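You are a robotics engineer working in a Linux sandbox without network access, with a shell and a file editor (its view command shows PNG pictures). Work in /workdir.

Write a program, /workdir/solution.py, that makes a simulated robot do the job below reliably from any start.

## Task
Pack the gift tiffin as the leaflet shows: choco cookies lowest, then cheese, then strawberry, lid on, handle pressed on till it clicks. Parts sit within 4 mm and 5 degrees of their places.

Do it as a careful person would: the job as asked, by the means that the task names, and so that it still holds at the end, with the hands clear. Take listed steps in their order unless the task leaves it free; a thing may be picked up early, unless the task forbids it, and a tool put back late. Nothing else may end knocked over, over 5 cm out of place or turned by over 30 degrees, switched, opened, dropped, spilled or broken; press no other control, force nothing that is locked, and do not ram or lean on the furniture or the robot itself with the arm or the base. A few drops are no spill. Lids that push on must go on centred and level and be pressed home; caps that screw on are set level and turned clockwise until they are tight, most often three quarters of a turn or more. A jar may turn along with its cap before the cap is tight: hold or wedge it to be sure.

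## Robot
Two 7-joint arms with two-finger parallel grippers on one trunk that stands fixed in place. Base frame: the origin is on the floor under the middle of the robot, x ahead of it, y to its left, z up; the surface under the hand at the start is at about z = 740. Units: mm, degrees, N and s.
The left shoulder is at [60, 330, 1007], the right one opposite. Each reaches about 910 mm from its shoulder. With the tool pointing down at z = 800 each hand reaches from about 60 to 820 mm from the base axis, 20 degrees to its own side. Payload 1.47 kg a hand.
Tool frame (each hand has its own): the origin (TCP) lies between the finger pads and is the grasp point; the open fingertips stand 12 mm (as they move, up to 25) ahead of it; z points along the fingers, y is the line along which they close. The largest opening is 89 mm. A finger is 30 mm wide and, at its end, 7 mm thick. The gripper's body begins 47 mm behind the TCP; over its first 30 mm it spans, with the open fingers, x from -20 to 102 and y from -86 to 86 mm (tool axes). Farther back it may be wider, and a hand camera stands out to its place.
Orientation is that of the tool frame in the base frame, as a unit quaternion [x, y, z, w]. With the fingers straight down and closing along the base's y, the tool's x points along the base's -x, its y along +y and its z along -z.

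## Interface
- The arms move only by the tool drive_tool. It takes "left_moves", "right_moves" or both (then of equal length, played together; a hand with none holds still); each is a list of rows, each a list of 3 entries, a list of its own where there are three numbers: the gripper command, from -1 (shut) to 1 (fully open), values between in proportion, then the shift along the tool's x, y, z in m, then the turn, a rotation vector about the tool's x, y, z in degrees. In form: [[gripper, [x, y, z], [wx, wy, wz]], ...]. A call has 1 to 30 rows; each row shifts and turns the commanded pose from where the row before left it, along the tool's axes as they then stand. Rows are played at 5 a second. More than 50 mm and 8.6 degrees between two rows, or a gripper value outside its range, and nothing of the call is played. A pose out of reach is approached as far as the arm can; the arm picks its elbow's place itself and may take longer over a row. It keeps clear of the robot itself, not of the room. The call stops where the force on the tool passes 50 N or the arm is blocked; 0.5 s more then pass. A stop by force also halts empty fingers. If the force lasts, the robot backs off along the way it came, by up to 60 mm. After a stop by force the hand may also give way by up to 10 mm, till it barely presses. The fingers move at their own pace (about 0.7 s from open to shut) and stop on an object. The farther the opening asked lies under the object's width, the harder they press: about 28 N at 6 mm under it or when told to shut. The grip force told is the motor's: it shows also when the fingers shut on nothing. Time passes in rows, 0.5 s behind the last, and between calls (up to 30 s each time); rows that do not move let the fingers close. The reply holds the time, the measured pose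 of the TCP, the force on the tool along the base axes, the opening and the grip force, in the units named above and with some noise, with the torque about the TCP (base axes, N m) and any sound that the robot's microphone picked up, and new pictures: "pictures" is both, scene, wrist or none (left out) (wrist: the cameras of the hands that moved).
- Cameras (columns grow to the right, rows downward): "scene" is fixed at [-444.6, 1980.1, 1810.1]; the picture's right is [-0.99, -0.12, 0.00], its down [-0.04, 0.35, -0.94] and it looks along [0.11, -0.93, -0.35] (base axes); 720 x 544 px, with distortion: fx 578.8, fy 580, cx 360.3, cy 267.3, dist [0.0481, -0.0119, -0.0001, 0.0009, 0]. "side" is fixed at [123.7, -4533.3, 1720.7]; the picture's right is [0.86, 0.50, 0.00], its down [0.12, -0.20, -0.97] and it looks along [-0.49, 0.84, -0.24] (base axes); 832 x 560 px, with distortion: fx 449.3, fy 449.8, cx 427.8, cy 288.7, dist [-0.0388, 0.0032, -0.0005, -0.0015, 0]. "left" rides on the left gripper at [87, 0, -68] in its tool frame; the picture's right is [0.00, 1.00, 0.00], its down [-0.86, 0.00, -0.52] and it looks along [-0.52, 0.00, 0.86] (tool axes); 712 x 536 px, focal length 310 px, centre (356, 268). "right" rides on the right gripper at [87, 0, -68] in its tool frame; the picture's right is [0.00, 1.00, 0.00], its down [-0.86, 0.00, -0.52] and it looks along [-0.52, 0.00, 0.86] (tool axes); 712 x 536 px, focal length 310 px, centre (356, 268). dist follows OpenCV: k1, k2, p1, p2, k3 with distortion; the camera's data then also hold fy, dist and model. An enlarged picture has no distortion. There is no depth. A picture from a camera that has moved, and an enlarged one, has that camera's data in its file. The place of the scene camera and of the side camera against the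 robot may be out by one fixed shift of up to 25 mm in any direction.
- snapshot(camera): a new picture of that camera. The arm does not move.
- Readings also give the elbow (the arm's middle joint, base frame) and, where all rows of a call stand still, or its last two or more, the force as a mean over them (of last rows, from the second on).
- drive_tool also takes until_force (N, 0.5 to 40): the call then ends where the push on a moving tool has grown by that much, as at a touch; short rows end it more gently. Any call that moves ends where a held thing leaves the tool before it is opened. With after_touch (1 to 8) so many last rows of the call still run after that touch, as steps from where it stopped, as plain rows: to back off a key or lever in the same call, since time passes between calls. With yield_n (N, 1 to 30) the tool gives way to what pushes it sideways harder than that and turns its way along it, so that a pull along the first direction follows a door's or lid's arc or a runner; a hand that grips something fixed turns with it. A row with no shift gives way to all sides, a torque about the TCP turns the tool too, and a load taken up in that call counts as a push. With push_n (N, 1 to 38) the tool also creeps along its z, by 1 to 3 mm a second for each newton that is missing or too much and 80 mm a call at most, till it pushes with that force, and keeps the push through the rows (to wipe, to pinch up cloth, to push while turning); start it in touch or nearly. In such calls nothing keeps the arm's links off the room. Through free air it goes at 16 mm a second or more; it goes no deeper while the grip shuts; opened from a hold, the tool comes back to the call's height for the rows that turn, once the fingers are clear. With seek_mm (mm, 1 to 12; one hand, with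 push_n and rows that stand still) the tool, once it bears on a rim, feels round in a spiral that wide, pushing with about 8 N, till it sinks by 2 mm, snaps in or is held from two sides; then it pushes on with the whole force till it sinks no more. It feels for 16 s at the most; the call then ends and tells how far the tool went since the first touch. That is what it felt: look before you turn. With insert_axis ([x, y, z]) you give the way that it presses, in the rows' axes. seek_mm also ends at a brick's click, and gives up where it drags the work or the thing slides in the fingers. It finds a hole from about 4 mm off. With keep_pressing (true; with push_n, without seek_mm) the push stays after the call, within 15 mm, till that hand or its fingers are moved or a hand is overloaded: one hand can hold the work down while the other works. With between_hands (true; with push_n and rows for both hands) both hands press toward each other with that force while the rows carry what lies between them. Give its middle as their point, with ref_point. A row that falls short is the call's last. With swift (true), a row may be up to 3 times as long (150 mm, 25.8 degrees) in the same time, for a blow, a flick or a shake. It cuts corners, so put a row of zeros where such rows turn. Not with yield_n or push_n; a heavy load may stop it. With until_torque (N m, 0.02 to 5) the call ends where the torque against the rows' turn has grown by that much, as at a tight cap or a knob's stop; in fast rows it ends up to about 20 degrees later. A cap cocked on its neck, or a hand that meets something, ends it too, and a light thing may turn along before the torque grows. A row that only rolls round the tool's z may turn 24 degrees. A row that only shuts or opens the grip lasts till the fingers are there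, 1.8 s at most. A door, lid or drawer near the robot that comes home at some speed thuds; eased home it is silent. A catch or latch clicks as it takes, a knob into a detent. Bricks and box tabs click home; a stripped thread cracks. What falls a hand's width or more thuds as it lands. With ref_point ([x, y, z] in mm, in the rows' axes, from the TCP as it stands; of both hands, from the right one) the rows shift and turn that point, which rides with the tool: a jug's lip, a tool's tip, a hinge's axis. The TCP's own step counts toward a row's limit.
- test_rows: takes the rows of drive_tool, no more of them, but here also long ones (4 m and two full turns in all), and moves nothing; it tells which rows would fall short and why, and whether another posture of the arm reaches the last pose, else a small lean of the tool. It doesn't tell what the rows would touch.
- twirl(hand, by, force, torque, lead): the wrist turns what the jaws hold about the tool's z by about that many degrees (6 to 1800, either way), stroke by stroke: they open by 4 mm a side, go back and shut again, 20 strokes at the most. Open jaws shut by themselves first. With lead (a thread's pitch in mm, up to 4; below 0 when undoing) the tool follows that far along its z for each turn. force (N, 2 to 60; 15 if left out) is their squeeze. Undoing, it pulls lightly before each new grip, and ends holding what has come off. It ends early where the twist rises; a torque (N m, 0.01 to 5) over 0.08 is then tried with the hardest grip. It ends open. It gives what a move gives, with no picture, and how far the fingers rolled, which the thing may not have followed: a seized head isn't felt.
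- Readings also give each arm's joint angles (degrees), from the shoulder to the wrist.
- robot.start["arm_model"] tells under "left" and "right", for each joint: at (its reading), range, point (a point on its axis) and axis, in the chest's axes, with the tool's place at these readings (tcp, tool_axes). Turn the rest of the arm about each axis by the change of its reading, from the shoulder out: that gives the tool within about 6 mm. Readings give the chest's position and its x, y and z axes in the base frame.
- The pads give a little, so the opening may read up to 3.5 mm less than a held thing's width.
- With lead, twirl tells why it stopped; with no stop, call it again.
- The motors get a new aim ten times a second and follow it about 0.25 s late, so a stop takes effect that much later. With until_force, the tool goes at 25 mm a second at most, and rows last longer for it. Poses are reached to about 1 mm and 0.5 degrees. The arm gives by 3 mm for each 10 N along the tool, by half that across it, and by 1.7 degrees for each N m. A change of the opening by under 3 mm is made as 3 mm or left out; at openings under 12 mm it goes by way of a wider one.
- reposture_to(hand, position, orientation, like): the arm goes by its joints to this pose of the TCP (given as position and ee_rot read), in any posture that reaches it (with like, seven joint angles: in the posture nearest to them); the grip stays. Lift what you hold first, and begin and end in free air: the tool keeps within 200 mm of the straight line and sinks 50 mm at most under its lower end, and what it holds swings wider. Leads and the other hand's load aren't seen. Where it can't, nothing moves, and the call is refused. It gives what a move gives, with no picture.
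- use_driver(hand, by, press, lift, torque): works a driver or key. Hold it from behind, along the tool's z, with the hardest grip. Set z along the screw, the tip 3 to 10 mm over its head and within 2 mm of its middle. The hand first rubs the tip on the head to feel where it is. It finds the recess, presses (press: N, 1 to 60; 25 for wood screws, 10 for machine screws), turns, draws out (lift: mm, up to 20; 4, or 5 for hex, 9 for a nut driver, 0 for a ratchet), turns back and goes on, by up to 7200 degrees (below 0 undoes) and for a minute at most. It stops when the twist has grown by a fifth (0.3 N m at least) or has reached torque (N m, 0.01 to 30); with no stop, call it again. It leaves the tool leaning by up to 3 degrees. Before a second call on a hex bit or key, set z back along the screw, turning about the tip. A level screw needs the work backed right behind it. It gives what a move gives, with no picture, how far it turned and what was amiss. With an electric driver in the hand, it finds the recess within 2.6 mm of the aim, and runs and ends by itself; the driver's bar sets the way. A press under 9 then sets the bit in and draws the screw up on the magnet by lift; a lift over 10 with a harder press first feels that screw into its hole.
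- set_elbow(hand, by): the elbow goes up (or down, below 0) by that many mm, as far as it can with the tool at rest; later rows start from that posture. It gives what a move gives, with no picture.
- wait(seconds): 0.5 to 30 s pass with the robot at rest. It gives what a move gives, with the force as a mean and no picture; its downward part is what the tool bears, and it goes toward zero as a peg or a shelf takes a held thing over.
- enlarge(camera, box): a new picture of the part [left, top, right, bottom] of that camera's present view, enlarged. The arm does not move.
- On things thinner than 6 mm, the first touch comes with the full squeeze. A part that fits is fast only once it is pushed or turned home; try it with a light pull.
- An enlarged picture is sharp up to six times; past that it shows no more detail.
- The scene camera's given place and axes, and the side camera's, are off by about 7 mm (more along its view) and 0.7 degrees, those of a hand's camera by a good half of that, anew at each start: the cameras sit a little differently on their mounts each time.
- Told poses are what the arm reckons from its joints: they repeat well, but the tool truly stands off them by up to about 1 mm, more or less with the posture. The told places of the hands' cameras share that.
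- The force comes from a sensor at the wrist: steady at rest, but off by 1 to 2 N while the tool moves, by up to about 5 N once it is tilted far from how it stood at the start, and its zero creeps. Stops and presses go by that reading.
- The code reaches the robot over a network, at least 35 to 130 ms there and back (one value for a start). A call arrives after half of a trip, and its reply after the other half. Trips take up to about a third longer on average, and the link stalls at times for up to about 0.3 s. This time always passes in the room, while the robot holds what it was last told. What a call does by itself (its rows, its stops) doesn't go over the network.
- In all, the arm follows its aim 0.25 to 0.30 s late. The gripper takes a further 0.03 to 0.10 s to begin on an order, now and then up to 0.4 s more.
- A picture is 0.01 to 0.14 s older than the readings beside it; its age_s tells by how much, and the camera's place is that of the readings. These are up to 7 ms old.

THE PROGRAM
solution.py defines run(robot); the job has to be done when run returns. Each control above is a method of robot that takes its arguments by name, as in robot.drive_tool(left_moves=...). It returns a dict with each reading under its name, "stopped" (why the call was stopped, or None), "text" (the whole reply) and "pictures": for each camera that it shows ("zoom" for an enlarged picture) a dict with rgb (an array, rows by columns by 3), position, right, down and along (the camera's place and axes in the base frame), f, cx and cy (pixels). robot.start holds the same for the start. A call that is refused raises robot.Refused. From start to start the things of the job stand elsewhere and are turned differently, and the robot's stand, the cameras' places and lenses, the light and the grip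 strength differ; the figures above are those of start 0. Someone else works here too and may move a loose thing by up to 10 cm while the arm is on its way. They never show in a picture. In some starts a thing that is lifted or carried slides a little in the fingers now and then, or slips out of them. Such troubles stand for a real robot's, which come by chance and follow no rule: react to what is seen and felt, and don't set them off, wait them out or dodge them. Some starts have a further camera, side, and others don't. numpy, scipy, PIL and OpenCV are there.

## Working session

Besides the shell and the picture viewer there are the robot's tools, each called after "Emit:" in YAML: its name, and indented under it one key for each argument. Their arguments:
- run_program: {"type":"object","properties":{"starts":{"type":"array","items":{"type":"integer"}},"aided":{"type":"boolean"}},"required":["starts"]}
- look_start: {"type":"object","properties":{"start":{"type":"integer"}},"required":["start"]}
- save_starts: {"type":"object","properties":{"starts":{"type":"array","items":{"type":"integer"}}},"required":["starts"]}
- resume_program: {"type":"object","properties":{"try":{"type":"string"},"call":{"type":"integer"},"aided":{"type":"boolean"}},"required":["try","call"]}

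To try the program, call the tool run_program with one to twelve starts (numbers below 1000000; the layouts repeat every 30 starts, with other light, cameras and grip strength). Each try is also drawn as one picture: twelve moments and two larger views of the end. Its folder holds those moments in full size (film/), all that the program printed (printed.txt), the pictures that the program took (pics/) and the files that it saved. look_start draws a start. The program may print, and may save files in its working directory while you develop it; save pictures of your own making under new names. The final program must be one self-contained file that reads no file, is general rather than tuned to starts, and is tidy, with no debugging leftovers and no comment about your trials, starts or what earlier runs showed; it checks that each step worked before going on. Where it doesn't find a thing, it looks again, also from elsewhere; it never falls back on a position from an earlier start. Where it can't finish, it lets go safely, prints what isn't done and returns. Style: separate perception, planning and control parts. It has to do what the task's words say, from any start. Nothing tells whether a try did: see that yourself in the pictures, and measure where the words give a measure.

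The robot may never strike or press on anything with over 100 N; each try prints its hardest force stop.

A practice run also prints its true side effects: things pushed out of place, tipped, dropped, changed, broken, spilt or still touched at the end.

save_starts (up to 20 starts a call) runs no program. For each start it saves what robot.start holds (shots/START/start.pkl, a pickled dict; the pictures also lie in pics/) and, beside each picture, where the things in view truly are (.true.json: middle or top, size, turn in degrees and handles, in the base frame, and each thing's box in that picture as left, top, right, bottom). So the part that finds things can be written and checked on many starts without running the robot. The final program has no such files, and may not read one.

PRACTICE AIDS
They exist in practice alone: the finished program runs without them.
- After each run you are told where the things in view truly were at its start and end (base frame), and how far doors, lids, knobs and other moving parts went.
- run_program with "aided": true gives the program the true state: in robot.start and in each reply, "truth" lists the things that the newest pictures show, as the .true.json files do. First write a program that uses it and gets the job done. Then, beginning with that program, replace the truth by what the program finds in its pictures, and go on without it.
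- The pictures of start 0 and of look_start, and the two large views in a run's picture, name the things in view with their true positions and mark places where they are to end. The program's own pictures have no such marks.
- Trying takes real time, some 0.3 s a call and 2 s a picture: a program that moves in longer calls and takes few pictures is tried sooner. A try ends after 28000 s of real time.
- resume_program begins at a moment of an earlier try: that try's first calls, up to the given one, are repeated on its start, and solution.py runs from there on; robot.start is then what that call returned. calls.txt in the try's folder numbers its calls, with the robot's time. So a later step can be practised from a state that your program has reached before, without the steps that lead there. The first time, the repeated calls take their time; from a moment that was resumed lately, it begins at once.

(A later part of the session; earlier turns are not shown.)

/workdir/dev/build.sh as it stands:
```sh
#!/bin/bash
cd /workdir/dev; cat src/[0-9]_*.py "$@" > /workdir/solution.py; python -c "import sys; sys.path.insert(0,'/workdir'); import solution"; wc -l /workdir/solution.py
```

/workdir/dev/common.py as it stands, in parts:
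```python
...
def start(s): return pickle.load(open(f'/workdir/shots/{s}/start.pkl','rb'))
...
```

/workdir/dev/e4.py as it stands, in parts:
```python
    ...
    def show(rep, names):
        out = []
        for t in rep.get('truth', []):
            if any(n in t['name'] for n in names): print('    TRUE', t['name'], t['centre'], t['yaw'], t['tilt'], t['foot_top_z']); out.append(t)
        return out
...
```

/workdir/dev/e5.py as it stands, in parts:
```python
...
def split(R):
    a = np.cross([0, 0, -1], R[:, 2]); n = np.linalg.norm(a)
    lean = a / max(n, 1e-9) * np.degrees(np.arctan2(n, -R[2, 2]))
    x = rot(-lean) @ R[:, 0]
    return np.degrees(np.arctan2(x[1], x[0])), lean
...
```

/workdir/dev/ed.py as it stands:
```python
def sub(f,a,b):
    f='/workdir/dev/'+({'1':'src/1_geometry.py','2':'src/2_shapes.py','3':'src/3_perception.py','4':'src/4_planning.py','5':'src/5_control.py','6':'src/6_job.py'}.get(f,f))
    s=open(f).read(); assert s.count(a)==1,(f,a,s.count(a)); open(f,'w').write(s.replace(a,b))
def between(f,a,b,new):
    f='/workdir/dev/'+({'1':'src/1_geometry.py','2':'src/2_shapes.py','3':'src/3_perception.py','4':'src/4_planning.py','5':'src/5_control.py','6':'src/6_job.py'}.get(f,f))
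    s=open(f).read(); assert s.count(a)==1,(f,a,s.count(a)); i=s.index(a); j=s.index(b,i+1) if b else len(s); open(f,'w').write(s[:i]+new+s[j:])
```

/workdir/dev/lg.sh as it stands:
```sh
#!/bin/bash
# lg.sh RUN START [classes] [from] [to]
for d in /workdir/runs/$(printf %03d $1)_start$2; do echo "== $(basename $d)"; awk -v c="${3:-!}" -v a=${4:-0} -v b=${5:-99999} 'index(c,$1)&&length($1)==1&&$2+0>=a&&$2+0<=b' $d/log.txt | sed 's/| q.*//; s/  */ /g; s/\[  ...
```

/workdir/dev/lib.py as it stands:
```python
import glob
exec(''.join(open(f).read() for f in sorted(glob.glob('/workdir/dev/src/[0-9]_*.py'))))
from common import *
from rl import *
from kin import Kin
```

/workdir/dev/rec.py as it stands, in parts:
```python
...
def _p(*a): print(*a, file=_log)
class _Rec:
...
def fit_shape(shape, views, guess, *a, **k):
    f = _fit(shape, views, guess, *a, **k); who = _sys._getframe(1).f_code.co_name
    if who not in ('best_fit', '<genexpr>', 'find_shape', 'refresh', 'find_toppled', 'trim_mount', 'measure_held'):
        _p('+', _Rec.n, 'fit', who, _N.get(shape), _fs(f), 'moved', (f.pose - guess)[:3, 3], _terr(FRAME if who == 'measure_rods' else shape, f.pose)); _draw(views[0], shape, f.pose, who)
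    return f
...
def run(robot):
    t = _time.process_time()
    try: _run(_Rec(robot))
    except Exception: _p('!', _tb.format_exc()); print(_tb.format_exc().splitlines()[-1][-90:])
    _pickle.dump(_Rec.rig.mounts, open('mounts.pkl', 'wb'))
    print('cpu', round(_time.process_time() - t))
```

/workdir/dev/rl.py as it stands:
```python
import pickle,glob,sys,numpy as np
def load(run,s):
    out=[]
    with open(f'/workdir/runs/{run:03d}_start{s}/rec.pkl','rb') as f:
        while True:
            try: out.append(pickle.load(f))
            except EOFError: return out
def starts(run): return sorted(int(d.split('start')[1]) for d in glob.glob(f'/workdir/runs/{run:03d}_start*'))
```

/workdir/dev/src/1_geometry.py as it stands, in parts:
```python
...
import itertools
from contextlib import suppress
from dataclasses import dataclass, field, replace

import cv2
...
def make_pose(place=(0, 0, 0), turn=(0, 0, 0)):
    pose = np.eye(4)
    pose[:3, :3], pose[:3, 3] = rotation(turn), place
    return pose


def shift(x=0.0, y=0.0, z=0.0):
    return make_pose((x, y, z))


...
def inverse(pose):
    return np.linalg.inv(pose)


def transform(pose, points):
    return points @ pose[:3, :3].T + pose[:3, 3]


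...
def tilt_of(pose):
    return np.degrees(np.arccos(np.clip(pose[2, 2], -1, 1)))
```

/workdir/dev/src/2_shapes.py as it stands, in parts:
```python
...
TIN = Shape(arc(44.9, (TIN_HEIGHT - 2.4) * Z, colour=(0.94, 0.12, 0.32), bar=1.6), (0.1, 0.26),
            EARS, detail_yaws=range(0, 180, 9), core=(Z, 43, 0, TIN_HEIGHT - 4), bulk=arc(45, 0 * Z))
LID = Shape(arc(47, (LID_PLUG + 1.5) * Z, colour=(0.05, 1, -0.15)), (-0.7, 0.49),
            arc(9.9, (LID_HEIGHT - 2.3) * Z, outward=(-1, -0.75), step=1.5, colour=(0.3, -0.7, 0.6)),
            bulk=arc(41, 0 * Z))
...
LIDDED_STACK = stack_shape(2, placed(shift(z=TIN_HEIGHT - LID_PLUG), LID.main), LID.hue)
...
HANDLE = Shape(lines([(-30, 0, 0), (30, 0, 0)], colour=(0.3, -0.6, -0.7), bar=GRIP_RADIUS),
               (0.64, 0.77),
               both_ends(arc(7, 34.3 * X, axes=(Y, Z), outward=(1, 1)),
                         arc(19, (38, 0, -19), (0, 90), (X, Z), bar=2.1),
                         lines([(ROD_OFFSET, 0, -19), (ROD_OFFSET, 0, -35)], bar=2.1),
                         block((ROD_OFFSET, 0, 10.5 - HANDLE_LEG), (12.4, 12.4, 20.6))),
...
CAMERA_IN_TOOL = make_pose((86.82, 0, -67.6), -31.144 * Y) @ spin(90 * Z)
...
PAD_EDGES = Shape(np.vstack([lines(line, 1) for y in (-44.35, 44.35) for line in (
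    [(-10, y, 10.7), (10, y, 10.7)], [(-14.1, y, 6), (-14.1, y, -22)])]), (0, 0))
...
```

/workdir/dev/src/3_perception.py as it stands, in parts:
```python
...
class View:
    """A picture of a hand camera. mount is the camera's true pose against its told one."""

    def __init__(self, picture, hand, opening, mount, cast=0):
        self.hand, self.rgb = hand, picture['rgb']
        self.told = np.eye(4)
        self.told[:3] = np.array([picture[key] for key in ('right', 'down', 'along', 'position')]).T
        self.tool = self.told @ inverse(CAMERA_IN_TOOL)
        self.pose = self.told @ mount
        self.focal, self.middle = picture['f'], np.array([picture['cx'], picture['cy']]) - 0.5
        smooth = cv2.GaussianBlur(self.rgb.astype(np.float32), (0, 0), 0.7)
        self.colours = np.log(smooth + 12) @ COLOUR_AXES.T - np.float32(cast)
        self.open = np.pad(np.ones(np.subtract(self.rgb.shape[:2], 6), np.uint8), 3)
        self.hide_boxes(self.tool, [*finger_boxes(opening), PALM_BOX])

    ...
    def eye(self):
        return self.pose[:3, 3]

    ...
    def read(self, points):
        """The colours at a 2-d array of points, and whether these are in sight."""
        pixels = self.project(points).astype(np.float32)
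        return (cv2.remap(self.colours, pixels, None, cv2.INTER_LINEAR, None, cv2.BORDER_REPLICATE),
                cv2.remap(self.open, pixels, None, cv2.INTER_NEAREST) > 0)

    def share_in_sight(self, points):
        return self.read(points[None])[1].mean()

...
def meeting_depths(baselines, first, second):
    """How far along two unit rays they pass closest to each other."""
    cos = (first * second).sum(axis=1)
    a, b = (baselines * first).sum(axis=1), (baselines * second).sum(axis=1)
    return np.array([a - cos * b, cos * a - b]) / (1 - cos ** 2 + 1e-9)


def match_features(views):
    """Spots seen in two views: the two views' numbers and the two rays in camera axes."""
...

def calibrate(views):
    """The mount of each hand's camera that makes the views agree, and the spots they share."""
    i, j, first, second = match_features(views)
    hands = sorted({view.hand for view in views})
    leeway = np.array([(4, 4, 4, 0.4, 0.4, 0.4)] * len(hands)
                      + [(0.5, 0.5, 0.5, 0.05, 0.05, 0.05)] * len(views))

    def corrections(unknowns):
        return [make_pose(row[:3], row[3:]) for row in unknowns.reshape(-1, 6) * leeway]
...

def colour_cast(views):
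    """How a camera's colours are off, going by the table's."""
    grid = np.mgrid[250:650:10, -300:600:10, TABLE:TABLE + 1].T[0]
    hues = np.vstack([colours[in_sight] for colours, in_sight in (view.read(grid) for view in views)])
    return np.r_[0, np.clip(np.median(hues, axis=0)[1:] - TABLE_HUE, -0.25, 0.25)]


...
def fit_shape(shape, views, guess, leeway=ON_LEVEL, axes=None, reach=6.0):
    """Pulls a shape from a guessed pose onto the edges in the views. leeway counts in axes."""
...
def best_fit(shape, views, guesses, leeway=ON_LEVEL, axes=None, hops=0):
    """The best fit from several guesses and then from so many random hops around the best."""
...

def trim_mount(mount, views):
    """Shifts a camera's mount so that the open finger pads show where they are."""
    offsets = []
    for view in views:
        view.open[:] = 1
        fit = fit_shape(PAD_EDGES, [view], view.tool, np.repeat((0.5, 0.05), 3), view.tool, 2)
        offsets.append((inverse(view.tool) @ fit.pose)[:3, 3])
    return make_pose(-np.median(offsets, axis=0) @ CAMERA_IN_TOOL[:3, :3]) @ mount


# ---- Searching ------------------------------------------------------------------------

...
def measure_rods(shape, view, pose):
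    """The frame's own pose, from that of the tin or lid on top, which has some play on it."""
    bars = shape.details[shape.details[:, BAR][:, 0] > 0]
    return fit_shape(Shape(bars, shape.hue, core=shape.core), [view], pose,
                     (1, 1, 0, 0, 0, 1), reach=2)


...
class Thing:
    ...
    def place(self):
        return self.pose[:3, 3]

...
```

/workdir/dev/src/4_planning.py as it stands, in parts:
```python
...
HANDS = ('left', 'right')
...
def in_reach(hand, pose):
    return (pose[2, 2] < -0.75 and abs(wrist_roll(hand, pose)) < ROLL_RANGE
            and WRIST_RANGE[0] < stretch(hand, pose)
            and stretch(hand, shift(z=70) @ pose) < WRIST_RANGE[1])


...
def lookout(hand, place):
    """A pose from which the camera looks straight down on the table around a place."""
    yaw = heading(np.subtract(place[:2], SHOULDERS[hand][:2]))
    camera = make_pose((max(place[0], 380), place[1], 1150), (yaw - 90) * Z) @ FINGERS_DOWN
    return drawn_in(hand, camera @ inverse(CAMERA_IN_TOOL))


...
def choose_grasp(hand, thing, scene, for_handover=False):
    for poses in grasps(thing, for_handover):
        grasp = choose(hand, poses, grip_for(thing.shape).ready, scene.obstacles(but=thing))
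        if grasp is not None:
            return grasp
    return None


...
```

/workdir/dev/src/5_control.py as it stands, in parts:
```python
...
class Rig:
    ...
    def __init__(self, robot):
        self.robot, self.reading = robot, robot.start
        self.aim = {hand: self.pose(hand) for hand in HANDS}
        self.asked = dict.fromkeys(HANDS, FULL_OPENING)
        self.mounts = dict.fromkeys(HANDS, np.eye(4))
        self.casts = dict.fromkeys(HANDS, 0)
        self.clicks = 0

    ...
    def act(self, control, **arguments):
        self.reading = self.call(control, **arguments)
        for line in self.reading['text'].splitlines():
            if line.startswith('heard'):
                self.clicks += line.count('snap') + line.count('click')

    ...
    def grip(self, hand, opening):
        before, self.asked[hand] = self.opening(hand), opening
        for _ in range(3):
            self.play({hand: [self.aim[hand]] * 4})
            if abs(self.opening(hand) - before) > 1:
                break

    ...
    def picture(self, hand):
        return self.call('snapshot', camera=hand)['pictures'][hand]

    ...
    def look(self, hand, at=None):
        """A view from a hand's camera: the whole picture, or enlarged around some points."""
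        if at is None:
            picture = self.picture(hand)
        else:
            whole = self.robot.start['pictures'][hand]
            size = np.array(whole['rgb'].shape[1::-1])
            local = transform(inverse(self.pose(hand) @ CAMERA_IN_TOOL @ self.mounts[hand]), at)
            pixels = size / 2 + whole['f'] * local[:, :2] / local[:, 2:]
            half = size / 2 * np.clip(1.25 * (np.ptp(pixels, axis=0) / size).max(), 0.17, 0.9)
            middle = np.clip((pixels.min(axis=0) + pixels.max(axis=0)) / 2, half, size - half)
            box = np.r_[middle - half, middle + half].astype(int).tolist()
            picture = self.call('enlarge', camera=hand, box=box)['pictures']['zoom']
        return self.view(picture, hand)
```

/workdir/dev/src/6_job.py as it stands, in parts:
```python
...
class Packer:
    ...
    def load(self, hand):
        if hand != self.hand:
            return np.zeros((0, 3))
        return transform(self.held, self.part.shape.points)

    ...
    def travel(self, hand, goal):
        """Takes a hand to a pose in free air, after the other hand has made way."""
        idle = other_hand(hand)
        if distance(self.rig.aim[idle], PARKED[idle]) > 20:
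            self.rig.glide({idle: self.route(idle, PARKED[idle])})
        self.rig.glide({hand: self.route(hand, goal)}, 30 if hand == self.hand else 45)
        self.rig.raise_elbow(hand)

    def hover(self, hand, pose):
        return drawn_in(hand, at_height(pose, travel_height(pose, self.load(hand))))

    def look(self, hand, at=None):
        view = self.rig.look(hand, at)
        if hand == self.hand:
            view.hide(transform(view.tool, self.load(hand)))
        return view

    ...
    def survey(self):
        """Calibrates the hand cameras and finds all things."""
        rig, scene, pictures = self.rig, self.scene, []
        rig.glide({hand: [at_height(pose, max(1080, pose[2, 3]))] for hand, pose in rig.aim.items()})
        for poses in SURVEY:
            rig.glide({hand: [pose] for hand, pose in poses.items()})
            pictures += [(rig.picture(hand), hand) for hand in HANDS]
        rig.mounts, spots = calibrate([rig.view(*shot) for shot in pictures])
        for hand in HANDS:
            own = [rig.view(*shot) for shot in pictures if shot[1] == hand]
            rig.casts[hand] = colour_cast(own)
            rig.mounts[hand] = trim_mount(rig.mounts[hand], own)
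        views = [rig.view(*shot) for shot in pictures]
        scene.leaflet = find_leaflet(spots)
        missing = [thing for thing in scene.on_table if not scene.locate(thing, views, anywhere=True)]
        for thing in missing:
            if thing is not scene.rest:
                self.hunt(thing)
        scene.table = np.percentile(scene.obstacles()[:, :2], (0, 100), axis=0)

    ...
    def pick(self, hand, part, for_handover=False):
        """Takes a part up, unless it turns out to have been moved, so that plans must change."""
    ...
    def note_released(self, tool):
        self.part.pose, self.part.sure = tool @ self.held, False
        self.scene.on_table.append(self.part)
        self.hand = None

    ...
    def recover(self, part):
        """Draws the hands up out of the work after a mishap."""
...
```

```bash
cd /workdir/dev; cp -r src src_v3; cat > e.py <<'EOF'
from ed import *
sub('3','''    """A picture of a hand camera. mount is the camera's true pose against its told one."""''','''    """A picture of a hand camera. mount is the camera's true pose in its tool."""''')
sub('3','''        self.told = np.eye(4)
        self.told[:3] = np.array([picture[key] for key in ('right', 'down', 'along', 'position')]).T
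        self.tool = self.told @ inverse(CAMERA_IN_TOOL)
        self.pose = self.told @ mount
''','''        told = np.eye(4)
        told[:3] = np.array([picture[key] for key in ('right', 'down', 'along', 'position')]).T
        self.tool = told @ inverse(CAMERA_IN_TOOL)
        self.pose = self.tool @ mount
''')
between('3','def calibrate(views):','def colour_cast','''def adjust_mounts(mounts, views, matches, play):
    """The mounts, within about play of these, that make the views agree; and their shared spots."""
    i, j, first, second = matches
    leeway = np.repeat([(play, 0.4)] * len(mounts) + [(0.5, 0.05)] * len(views), 3, axis=1)

    def corrected(unknowns):
        fixes = [make_pose(row[:3], row[3:]) for row in unknowns.reshape(-1, 6) * leeway]
        return {hand: fix @ mounts[hand] for hand, fix in zip(mounts, fixes)}, fixes[len(mounts):]

    def rays(unknowns):
        cameras, fixes = corrected(unknowns)
        poses = np.array([view.tool @ cameras[view.hand] @ fix for view, fix in zip(views, fixes)])
        a = np.einsum('nij,nj->ni', poses[i, :3, :3], first)
        b = np.einsum('nij,nj->ni', poses[j, :3, :3], second)
        baselines = poses[j, :3, 3] - poses[i, :3, 3]
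        normal_a, normal_b = np.cross(baselines, a), np.cross(baselines, b)
        miss = (normal_a * b).sum(axis=1) / np.sqrt((normal_a ** 2 + normal_b ** 2).sum(axis=1))
        spots = poses[i, :3, 3] + a * meeting_depths(baselines, a, b)[0][:, None]
        return miss * views[0].focal, spots

    def residuals(unknowns, tolerance):
        miss = rays(unknowns)[0] / tolerance
        return np.r_[np.sign(miss) * np.sqrt(np.log1p(miss ** 2)) * tolerance / 0.4, unknowns]

    unknowns = np.zeros(leeway.size)
    for tolerance in (2.4, 0.6):
        unknowns = least_squares(residuals, unknowns, args=(tolerance,), max_nfev=15).x
    miss, spots = rays(unknowns)
    return corrected(unknowns)[0], spots[np.abs(miss) < 0.8]


def trim_mount(mount, views):
    """Shifts a camera's mount so that the open finger pads show where they are."""
    views = [copy(view) for view in views]
    for view in views:
        view.pose, view.open = mount, np.ones_like(view.open)
    fits = [fit_shape(PAD_EDGES, views, shift(*guess), (3, 3, 3, 0, 0, 0), reach=3)
            for guess in itertools.product((-4, 0, 4), repeat=3)]
    best = max(fits, key=lambda fit: fit.main - 0.02 * np.linalg.norm(fit.pose[:3, 3]))
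    return inverse(best.pose) @ mount


def calibrate(views):
    """The mount of each hand's camera, and the spots that several views show."""
    matches, told = match_features(views), {view.hand: CAMERA_IN_TOOL for view in views}
    mounts = {hand: trim_mount(mount, [view for view in views if view.hand == hand])
              for hand, mount in adjust_mounts(told, views, matches, 4)[0].items()}
    return adjust_mounts(mounts, views, matches, 0.15)


''')
s=open('src/3_perception.py').read()
i=s.rindex('def trim_mount'); j=s.index('# ---- Searching')
open('src/3_perception.py','w').write(s[:i]+s[j:])
sub('1','from contextlib import suppress\n','from contextlib import suppress\nfrom copy import copy\n')
sub('5','dict.fromkeys(HANDS, np.eye(4))','dict.fromkeys(HANDS, CAMERA_IN_TOOL)')
sub('5','self.pose(hand) @ CAMERA_IN_TOOL @ self.mounts[hand]','self.pose(hand) @ self.mounts[hand]')
sub('6','''            own = [rig.view(*shot) for shot in pictures if shot[1] == hand]
            rig.casts[hand] = colour_cast(own)
            rig.mounts[hand] = trim_mount(rig.mounts[hand], own)
''','''            rig.casts[hand] = colour_cast([rig.view(*shot) for shot in pictures if shot[1] == hand])
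''')
sub('rec.py',"'<genexpr>',","'<genexpr>', '<listcomp>',")
sub('rec.py',"_pickle.dump(_Rec.rig.mounts,","_pickle.dump({h: inverse(CAMERA_IN_TOOL) @ m for h, m in _Rec.rig.mounts.items()},")
EOF
python e.py
cat >> lib.py <<'EOF'
def mounts(run,s): return {h:CAMERA_IN_TOOL@m for h,m in pickle.load(open(f'/workdir/runs/{run:03d}_start{s}/mounts.pkl','rb')).items()}
EOF
cat > bc.py <<'EOF'
from lib import *
import sys,time
from multiprocessing import Pool
def one(a):
    run,s=a
    R=load(run,s); shots=[]; tests=[]
    for n,k,r in R:
        if isinstance(r,str): continue
        if 'left_position' in r: last=r
        if n=='snapshot':
            h=k['camera']
            if len(shots)<10: shots.append((r['pictures'][h],h))
            elif last[h+'_gripper_force']<4: tests.append((r['pictures'][h],h,last[h+'_grip_width'],r['truth']))
    t0=time.process_time(); B,_=calibrate([View(p,h,88.8,CAMERA_IN_TOOL) for p,h in shots]); A=mounts(run,s); dt=time.process_time()-t0
    E=[]
    for M in (A,B):
        e=[]
        for p,h,w,T in tests:
            v=View(p,h,w,M[h])
            for t in T:
                S=TIN if 'enamel' in t['name'] else LID if 'lid' in t['name'] else None
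                if S is None or t['centre'][2]>764: continue
                pose=make_pose((*t['centre'][:2],740),t['yaw']*Z)
                if v.share_in_sight(transform(pose,S.points))<0.75 or np.linalg.norm((v.tool[:3,3]-pose[:3,3])[:2])>90: continue
                f=fit_shape(S,[v],pose)
                if f.good: e.append((f.pose-pose)[:2,3])
        E.append(np.array(e))
    return run,s,[np.sqrt((e**2).sum(1).mean()) for e in E],[np.sqrt(((e-e.mean(0))**2).sum(1).mean()) for e in E],f"{dt:.0f}s B-A {(B['left']-A['left'])[:3,3]} r {(B['right']-A['right'])[:3,3]}"
if __name__=='__main__':
    with Pool(2) as p:
        O=p.map(one,[(r,s) for r in (13,14,15,17) for s in starts(r)])
    for run,s,e,d,t in O: print(run,s,np.array(e),np.array(d),t)
    print(np.mean([o[2] for o in O],0),np.mean([o[3] for o in O],0))
EOF
time OMP_NUM_THREADS=1 python bc.py 2>&1 | tr -s ' '
```

```text
13 32 [1. 1.] [0.81 0.78] 5s B-A [-0.03 -0.03 0.16] r [ 0.17 -0. 0.09]
13 35 [0.76 0.65] [0.64 0.55] 3s B-A [ 0.15 -0.03 0.38] r [-0.08 0.01 -0.02]
14 31 [1.13 1.15] [0.73 0.71] 4s B-A [-0.25 -0.15 -0.12] r [ 0.24 -0.01 0.06]
14 34 [0.79 0.67] [0.62 0.54] 4s B-A [ 0.15 -0.04 0.27] r [ 0.13 -0.02 0.08]
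14 37 [0.87 0.86] [0.54 0.53] 5s B-A [-0.01 0.05 0.17] r [-0.06 0.01 0.14]
14 38 [1.49 1.43] [0.76 0.65] 5s B-A [-0.02 -0.03 0.3 ] r [-0.05 -0.11 0.08]
14 39 [0.8 0.8] [0.36 0.38] 4s B-A [ 0.25 -0.07 -0.06] r [ 0.11 -0.01 -0.26]
14 40 [1.44 1.27] [1. 0.95] 4s B-A [-0.26 0.11 -0.27] r [-0.06 -0.01 0.2 ]
14 41 [0.65 0.65] [0.65 0.65] 4s B-A [-0.03 -0.07 0.07] r [ 0.09 -0.04 -0.08]
14 42 [1.05 0.99] [0.97 0.92] 4s B-A [-0.12 0.08 -0.15] r [0.01 0.06 0.02]
14 43 [1.17 1.09] [0.99 0.89] 4s B-A [-0.04 -0.03 0.38] r [-0.02 -0.04 0.24]
14 44 [0.71 0.68] [0.65 0.56] 4s B-A [-0.3 -0.1 -0.09] r [-0.05 -0.03 -0.04]
15 37 [0.9 0.97] [0.5 0.55] 4s B-A [-0.16 -0.03 -0.09] r [ 0.03 -0.08 -0. ]
15 38 [1.58 1.51] [0.85 0.74] 4s B-A [ 0.02 -0. 0.3 ] r [-0. -0.05 0.17]
15 45 [1.55 1.59] [0.66 0.66] 4s B-A [-0.09 -0.04 0.26] r [ 0.03 -0.03 0.22]
15 46 [0.79 0.76] [0.66 0.65] 4s B-A [ 0.05 -0.02 -0.04] r [ 0.1 -0.06 -0.09]
15 47 [0.68 0.67] [0.56 0.47] 4s B-A [ 0.2 -0.08 0.17] r [ 0.15 -0.08 -0.3 ]
15 48 [0.45 0.46] [0.37 0.37] 4s B-A [-0.08 -0.09 0.05] r [-0.01 -0.14 -0.09]
15 49 [0.66 0.65] [0.53 0.54] 4s B-A [ 0.06 0. -0.25] r [ 0.07 -0.02 -0.16]
15 50 [0.69 0.73] [0.65 0.66] 4s B-A [-0.06 -0.06 0.03] r [ 0.01 -0.02 0.12]
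15 51 [1.24 1.19] [0.93 0.85] 4s B-A [-0.06 -0.17 0.24] r [-0.02 0.04 0.01]
15 52 [1.08 1.04] [0.54 0.52] 4s B-A [ 0.09 -0.02 0.12] r [ 0. -0.03 -0.08]
15 53 [1.18 1.15] [0.94 1.03] 4s B-A [-0.37 0.09 -0.8 ] r [ 0.06 0.04 -0.05]
15 54 [0.73 0.76] [0.55 0.52] 3s B-A [ 0.02 -0.02 0.12] r [-0.02 -0.03 0.05]
17 45 [1.45 1.48] [0.72 0.68] 4s B-A [-0.02 -0.02 0.27] r [0.04 0.01 0.08]
17 55 [0.63 0.65] [0.52 0.53] 4s B-A [-0.05 -0.11 0.16] r [ 0.13 -0.04 -0.07]
17 56 [0.72 0.72] [0.61 0.69] 3s B-A [-0.12 -0.06 -0.28] r [ 0.16 -0.04 -0. ]
17 57 [0.41 0.44] [0.36 0.4 ] 3s B-A [-0.08 -0.07 -0.25] r [ 0.14 -0.07 -0.18]
17 58 [1. 0.97] [0.81 0.79] 4s B-A [-0.07 -0.07 -0.13] r [ 0.18 -0.01 0.08]
17 59 [0.96 0.91] [0.46 0.71] 4s B-A [-0.51 0.13 -0.7 ] r [ 0. -0.06 -0.11]
17 60 [2.57 0.73] [1.07 0.61] 4s B-A [ 1.37 -3.78 3.44] r [ 0.12 -0.08 -0.08]
17 61 [1.88 1.87] [1.07 1.13] 5s B-A [-0.02 0.04 -0.45] r [ 0.13 0.02 -0.19]
17 62 [0.96 0.88] [0.85 0.79] 4s B-A [ 0.1 -0.05 0.17] r [0.03 0.05 0.05]
17 63 [0.6 0.63] [0.57 0.61] 4s B-A [-0.08 -0.01 -0.08] r [-0. -0.02 -0.02]
17 64 [0.58 0.57] [0.47 0.46] 4s B-A [-0.09 0.04 -0. ] r [-0.04 -0. 0.17]
17 66 [0.78 0.78] [0.49 0.49] 4s B-A [ 0.01 -0.14 0.14] r [-0.01 -0.11 -0.1 ]
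[1. 0.93] [0.68 0.65]
real	1m32.079s
user	2m46.257s
sys	0m5.393s
```

```bash
cd /workdir/dev; cat > drops.py <<'EOF'
import glob,re,sys
for d in sorted(glob.glob('/workdir/runs/0*_start*')):
    if int(d.split('/')[-1][:3])<int(sys.argv[1]): continue
    try: L=open(d+'/log.txt').read().splitlines()
    except Exception: continue
    t0=None; name=''; out=[]
    for l in L:
        m=re.match(r'> \d+ pick (\w+) (\w+)',l)
        if m: name=m.group(2); t0=None
        m=re.match(r'. (\d+) t(\d+) drive (\w) n(\d+) \[([^\]]*)\].* w ([\d.]+) ([\d.]+)',l)
        if m:
            p=[float(x) for x in m.group(5).split()]
            if float(m.group(7))>4 and t0 is None: t0=int(m.group(2)); p0=p
            if 'LEFT-TOOL' in l and t0: out.append(f'{name}@{m.group(1)} dt{int(m.group(2))-t0} d{[round(a-b) for a,b in zip(p,p0)]}')
        m=re.match(r'! (\d+) locate (\w+) .*True (follow|refresh).*moved (\d+)',l)
        if m and int(m.group(4))>15: out.append(f'MOVED {m.group(2)}@{m.group(1)} {m.group(4)}')
    print(d.split('/')[-1][1:].replace('start',''),*out,sep=' ',end='\n' if out else '; ')
EOF
python drops.py 9
```

```text
12_30; 12_31 handle@204 dt6 d[30, -18, 247]
12_32; 12_33; 12_34; 12_35; 12_36; 12_37 MOVED cheese@89 75
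13_32; 13_35 MOVED tin@23 64
14_31 MOVED cheese@88 56
14_34; 14_37 MOVED choco@45 97
14_38 MOVED cheese@88 100
14_39; 14_40; 14_41 MOVED tin@27 97
14_42 tin@28 dt5 d[-12, -170, 202]
14_43 MOVED cheese@91 60
14_44; 15_37 MOVED tin@23 88
15_38 MOVED handle@192 72
15_45 MOVED tin@23 58
15_46 MOVED tin@69 57
15_47 tin@120 dt1 d[0, 0, 65]
15_48; 15_49; 15_50; 15_51 handle@248 dt7 d[158, -153, 258]
15_52 tin@33 dt12 d[115, -284, 145]
15_53; 15_54 MOVED tin@120 84 tin@135 dt6 d[38, -273, 182] lid@195 dt1 d[0, 0, 71]
16_45 MOVED tin@133 68
16_51 tin@88 dt5 d[10, -22, 182] handle@285 dt28 d[134, -131, 260]
17_45 MOVED lid@166 96
17_55 tin@120 dt5 d[13, -204, 182] tin@134 dt2 d[0, 0, 64] lid@194 dt2 d[-1, 0, 70] lid@208 dt1 d[0, 0, 54] lid@222 dt2 d[0, -1, 70] handle@277 dt7 d[-216, 55, 232] MOVED handle@300 122 MOVED handle@319 18
17_56 tin@118 dt2 d[0, 1, 68]
17_57; 17_58; 17_59 MOVED lid@162 73
17_60 tin@79 dt96 d[-80, -145, 115]
17_61 MOVED tin@23 74
17_62 tin@73 dt2 d[0, 0, 60] MOVED strawberry@153 62 lid@189 dt2 d[0, 0, 51]
17_63; 17_64; 17_66 handle@276 dt44 d[-94, -381, 98]
```

```bash
cd /workdir/dev; ./lg.sh 17 '6[1-4]' '!>+' | grep -B3 -A1 "heard: snap\|push_home" | grep "==\|snap\|push_home\|find" | cut -c1-150; cat > t1.py <<'EOF'
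from lib import *
import re
for run in (15,17):
  for s in starts(run):
    L=open(f'/workdir/runs/{run:03d}_start{s}/log.txt').read()
    ms=re.findall(r'\+ (\d+) best find carrying',L)
    if not ms: continue
    R=load(run,s); M=mounts(run,s)
    for n in map(int,ms):
        i=max(k for k in range(n+1) if R[k][0]=='enlarge' and R[k][1]['camera']=='left')
        last=[r for _,_,r in R[:i] if 'left_position' in r][-1]
        v=View(R[i][2]['pictures']['zoom'],'left',last['left_grip_width'],M['left'])
        T=R[i][2]['truth']; fr=[t for t in T if 'frame' in t['name']][0]
        base=make_pose((*fr['centre'][:2],740),fr['yaw']*Z)
        f=fit_shape(LIDDED_STACK,[v],shift(2,-2)@base); r=measure_rods(LIDDED_STACK,v,f.pose)
        home=shift(z=205)@r.pose
        h=best_fit(HANDLE,[v],[home],(5,5,1,1,1,5),hops=8)
        print(run,s,n,'stack %.2f %.2f %.2f'%(f.main,f.details,f.hue_error),(f.pose-base)[:2,3],'rods %.2f'%r.main,(r.pose-base)[:2,3],'handle %.2f %.2f %.2f'%(h.main,h.details,h.hue_error),(h.pose-home)[:3,3],'%.1f'%tilt_of(h.pose))
EOF
python t1.py | tr -s ' '
```

```text
! 243 t502 drive l n3 [448.9 357.2 959.7] e [2.6 -0.5 10.2] 0.7 F [-2.6 0.2 16.] w 17.6 28.2 heard: snap 
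! 263 t553 drive l n3 [324. 140.7 959.2] e [1.4 -0.6 4.6] 0.0 F [-1.6 2. 10.4] w 17.6 27.7 heard: snap 
! 231 t468 drive l n3 [464.2 156.7 957.4] e [2.4 -1.2 10.9] 0.8 F [0.4 -0.5 15.3] w 17.7 27.5 heard: snap 
! 227 t483 drive l n3 [588.5 424.5 958.9] e [1.4 -0. 8.1] 0.2 F [-2.8 -1.1 14.1] w 17.7 27.4 heard: snap 
15 37 241 stack 0.87 0.69 0.05 [ 0.1 -0.15] rods 0.66 [ 0.23 -0.15] handle 0.94 0.84 0.10 [-0.86 -0.08 -0.94] 0.2
15 38 252 stack 0.88 0.50 0.06 [-1.15 0.83] rods 0.57 [-1.47 2.55] handle 0.93 0.84 0.08 [ 0.45 -2.01 -1.43] 0.1
15 46 239 stack 0.84 0.57 0.03 [ 1.25 -2.21] rods 0.62 [ 1.78 -1.55] handle 0.97 0.82 0.32 [-1.75 0.92 -0.92] 0.2
15 47 252 stack 0.88 0.66 0.17 [-0.36 -0.57] rods 0.65 [-0.19 -0.66] handle 0.96 0.83 0.24 [-0.97 0.86 -1.22] 0.3
15 48 244 stack 0.80 0.60 0.20 [ 0.21 -2.02] rods 0.63 [-0.48 -3.46] handle 0.97 0.84 0.48 [ 1.13 2.93 -0.13] 0.2
15 48 283 stack 0.82 0.51 0.22 [-0.35 -1.9 ] rods 0.59 [-0.29 -1.94] handle 0.95 0.85 0.33 [ 0.29 1.28 -1.01] 0.4
15 49 236 stack 0.87 0.54 0.07 [ 1.23 -1.63] rods 0.56 [ 1.99 -1.8 ] handle 0.96 0.83 0.33 [-1.45 2.09 -0.63] 0.2
15 50 225 stack 0.87 0.61 0.15 [-0.99 0.22] rods 0.67 [-1.56 0.38] handle 0.95 0.84 0.14 [ 1.04 -0.06 -0.97] 0.0
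15 51 293 stack 0.88 0.63 0.11 [-0.71 0.16] rods 0.62 [-0.54 0.07] handle 0.97 0.82 0.15 [-0.2 -0.26 -1.08] 0.6
15 52 225 stack 0.84 0.58 0.18 [-0.19 -0.34] rods 0.47 [-0.34 -0.88] handle 0.96 0.85 0.32 [ 0.5 0.63 -0.53] 0.3
15 53 228 stack 0.85 0.68 0.06 [-0.13 -2.94] rods 0.60 [-0.13 -2.71] handle 0.96 0.84 0.22 [ 0.14 1.86 -0.76] 0.3
15 54 270 stack 0.84 0.53 0.20 [ 0.6 -1.31] rods 0.55 [ 0.47 -0.49] handle 0.96 0.86 0.14 [-0.29 0.37 -0.11] 0.3
17 45 270 stack 0.86 0.56 0.05 [-2.21 -0.87] rods 0.57 [-2.27 -1.14] handle 0.96 0.82 0.16 [ 0.75 2.24 -2.4 ] 0.1
17 56 251 stack 0.85 0.57 0.10 [-0.53 -1.82] rods 0.58 [-0.32 -1.3 ] handle 0.97 0.83 0.27 [ 0.06 0.24 -0.59] 0.3
17 57 259 stack 0.87 0.46 0.11 [-0.6 -1.9] rods 0.52 [-0.71 -1.07] handle 0.95 0.86 0.10 [0.09 0.7 0.23] 0.4
17 57 276 stack 0.87 0.46 0.09 [-0.25 -2.1 ] rods 0.52 [-0.81 -2.49] handle 0.96 0.87 0.11 [ 0.52 2.33 -0.86] 0.4
17 58 244 stack 0.87 0.51 0.15 [-0.13 -0.74] rods 0.51 [-0.1 -0.22] handle 0.95 0.83 0.33 [ 0.05 0.83 -0.67] 0.2
17 59 253 stack 0.90 0.65 0.14 [-0.12 0.21] rods 0.68 [0.08 0.66] handle 0.97 0.83 0.26 [-0.57 -0.32 -0.27] 0.4
17 59 271 stack 0.89 0.63 0.14 [0.01 0.12] rods 0.66 [0.11 1.02] handle 0.95 0.83 0.25 [-0.23 -0.78 -1.38] 0.3
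17 61 252 stack 0.86 0.66 0.09 [ 1.71 -3.21] rods 0.89 [ 2.12 -2.73] handle 0.97 0.79 0.31 [-2.15 1. -1.31] 0.3
17 62 272 stack 0.87 0.54 0.10 [-0.02 -0.45] rods 0.59 [0.05 0.17] handle 0.96 0.80 0.14 [ 0.1 0.58 -0.34] 0.2
17 63 240 stack 0.87 0.54 0.03 [0.88 0.07] rods 0.50 [1.11 0.32] handle 0.95 0.84 0.18 [-1.32 0.35 -0.8 ] 0.3
17 64 236 stack 0.84 0.57 0.02 [ 2.15 -0.81] rods 0.47 [ 2.69 -0.61] handle 0.95 0.84 0.26 [-2.41 -0.03 -0.72] 0.1
17 66 244 stack 0.87 0.60 0.12 [0.4 1.75] rods 0.60 [-0.34 3.29] handle 0.96 0.85 0.22 [ 0.57 -2.29 -1.74] 0.2
```

```bash
cd /workdir/dev; cat > t1.py <<'EOF'
import glob,re,collections,numpy as np
np.set_printoptions(precision=2,suppress=True)
D=collections.defaultdict(list)
for d in sorted(glob.glob('/workdir/runs/01[3-7]_start*')):
    for m in re.finditer(r'(\d+) (?:fit|best) (follow|find) ([a-z ]+) ([\d.]+) ([\d.]+) vis ([\d.]+) hue ([\d.]+) .*ERR \[([^\]]*)\]',open(d+'/log.txt').read()):
        if np.linalg.norm([float(x) for x in m.group(8).split()])<4: D[m.group(2),m.group(3)].append([float(m.group(k)) for k in (4,5,6,7)])
for k,A in sorted(D.items()):
    A=np.array(A); print(k,len(A),'main',np.percentile(A[:,0],(0,5,50)),'det',np.percentile(A[:,1],(0,5,50)),'sum',np.percentile(A[:,0]+A[:,1],(0,5)),'hue',np.percentile(A[:,3],(50,95,100)))
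EOF
python t1.py
```

```text
('find', 'carrying') 34 main [0.5  0.75 0.89] det [0.68 0.73 0.82] sum [1.18 1.54] hue [0.13 0.28 0.3 ]
('find', 'cheese') 39 main [0.78 0.81 0.85] det [0.88 0.9  0.93] sum [1.71 1.72] hue [0.04 0.13 0.23]
('find', 'choco') 39 main [0.58 0.6  0.71] det [0.85 0.88 0.91] sum [1.48 1.51] hue [0.07 0.15 0.29]
('find', 'enamel tin') 111 main [0.92 0.94 0.97] det [0.82 0.83 0.87] sum [1.78 1.79] hue [0.03 0.14 0.24]
('find', 'lid') 36 main [0.94 0.95 0.99] det [0.93 0.93 0.96] sum [1.91 1.92] hue [0.05 0.15 0.25]
('find', 'strawberry') 38 main [0.87 0.88 0.92] det [0.89 0.89 0.92] sum [1.77 1.79] hue [0.05 0.13 0.25]
('follow', 'carrying') 79 main [0.64 0.68 0.79] det [0.69 0.73 0.83] sum [1.47 1.49] hue [0.09 0.26 0.34]
('follow', 'cheese') 77 main [0.71 0.78 0.87] det [0.66 0.79 0.91] sum [1.54 1.64] hue [0.05 0.14 0.24]
('follow', 'choco') 75 main [0.57 0.72 0.83] det [0.5  0.63 0.9 ] sum [1.39 1.48] hue [0.06 0.16 0.29]
('follow', 'enamel tin') 248 main [0.56 0.78 0.92] det [0.73 0.78 0.86] sum [1.38 1.62] hue [0.04 0.14 0.26]
('follow', 'frame') 326 main [0.38 0.79 0.96] det [0.6  0.73 0.83] sum [1.11 1.52] hue [0.04 0.19 0.26]
('follow', 'lid') 88 main [0.84 0.92 0.97] det [0.86 0.96 0.98] sum [1.78 1.89] hue [0.05 0.16 0.28]
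('follow', 'strawberry') 75 main [0.81 0.84 0.93] det [0.68 0.73 0.89] sum [1.61 1.69] hue [0.05 0.14 0.26]
```

```bash
cd /workdir/dev; cat inj1.py | head -30; cat > exp_drop.py <<'EOF'


# ---- drop experiment ----
def _pack(self):
    rig, scene = self.rig, self.scene
    self.survey()
    g = np.random.default_rng(int(abs(rig.robot.start['left_position'][1]) * 10))
    targets = [scene.tins[2], *scene.cookies, scene.rest, scene.carrier]
    g.shuffle(targets)
    for part in (scene.tins[0], scene.lid, scene.tins[1]):
        try:
            for _ in range(3):
                if not self.hand:
                    hand = 'left' if choose_grasp('left', part, scene) is not None else 'right'
                    self.pick(hand, part)
            if not self.hand: continue
            for target in list(targets):
                a = g.uniform(0, 6.28); off = g.uniform(15, 70) * np.array([np.cos(a), np.sin(a)])
                pose = self.hover(hand, rig.aim[hand])
                pose = shift(*(target.place[:2] + off - (pose @ self.held)[:2, 3])) @ pose
                if in_reach(hand, pose) and (pose @ self.held)[0, 3] > scene.table[0][0] + 50: break
            targets.remove(target)
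            self.travel(hand, pose)
            rig.grip(hand, 40); rig.act('wait', seconds=1)
            self.note_released(pose)
            x, y = part.place[:2]; hand = 'left' if y > -60 else 'right'; ns = []
            for side in (-70, 70):
                self.travel(hand, lookout(hand, (x, y + side))); self.look(hand); ns.append(_Rec.n)
            _p('!', _Rec.n, 'DROP', part.name, *ns, round(x), round(y), 'on', target.name, off)
        except Trouble:
            self.recover(part)
Packer.pack = _pack
EOF
./build.sh rec.py exp_drop.py
```

```text
# dev: release the cookies off centre
_seatings = seatings
def seatings(part, held, scene):
    poses = _seatings(part, held, scene)
    return [p @ shift(x=4.5) for p in poses] if part in scene.cookies else poses
1670 /workdir/solution.py
```

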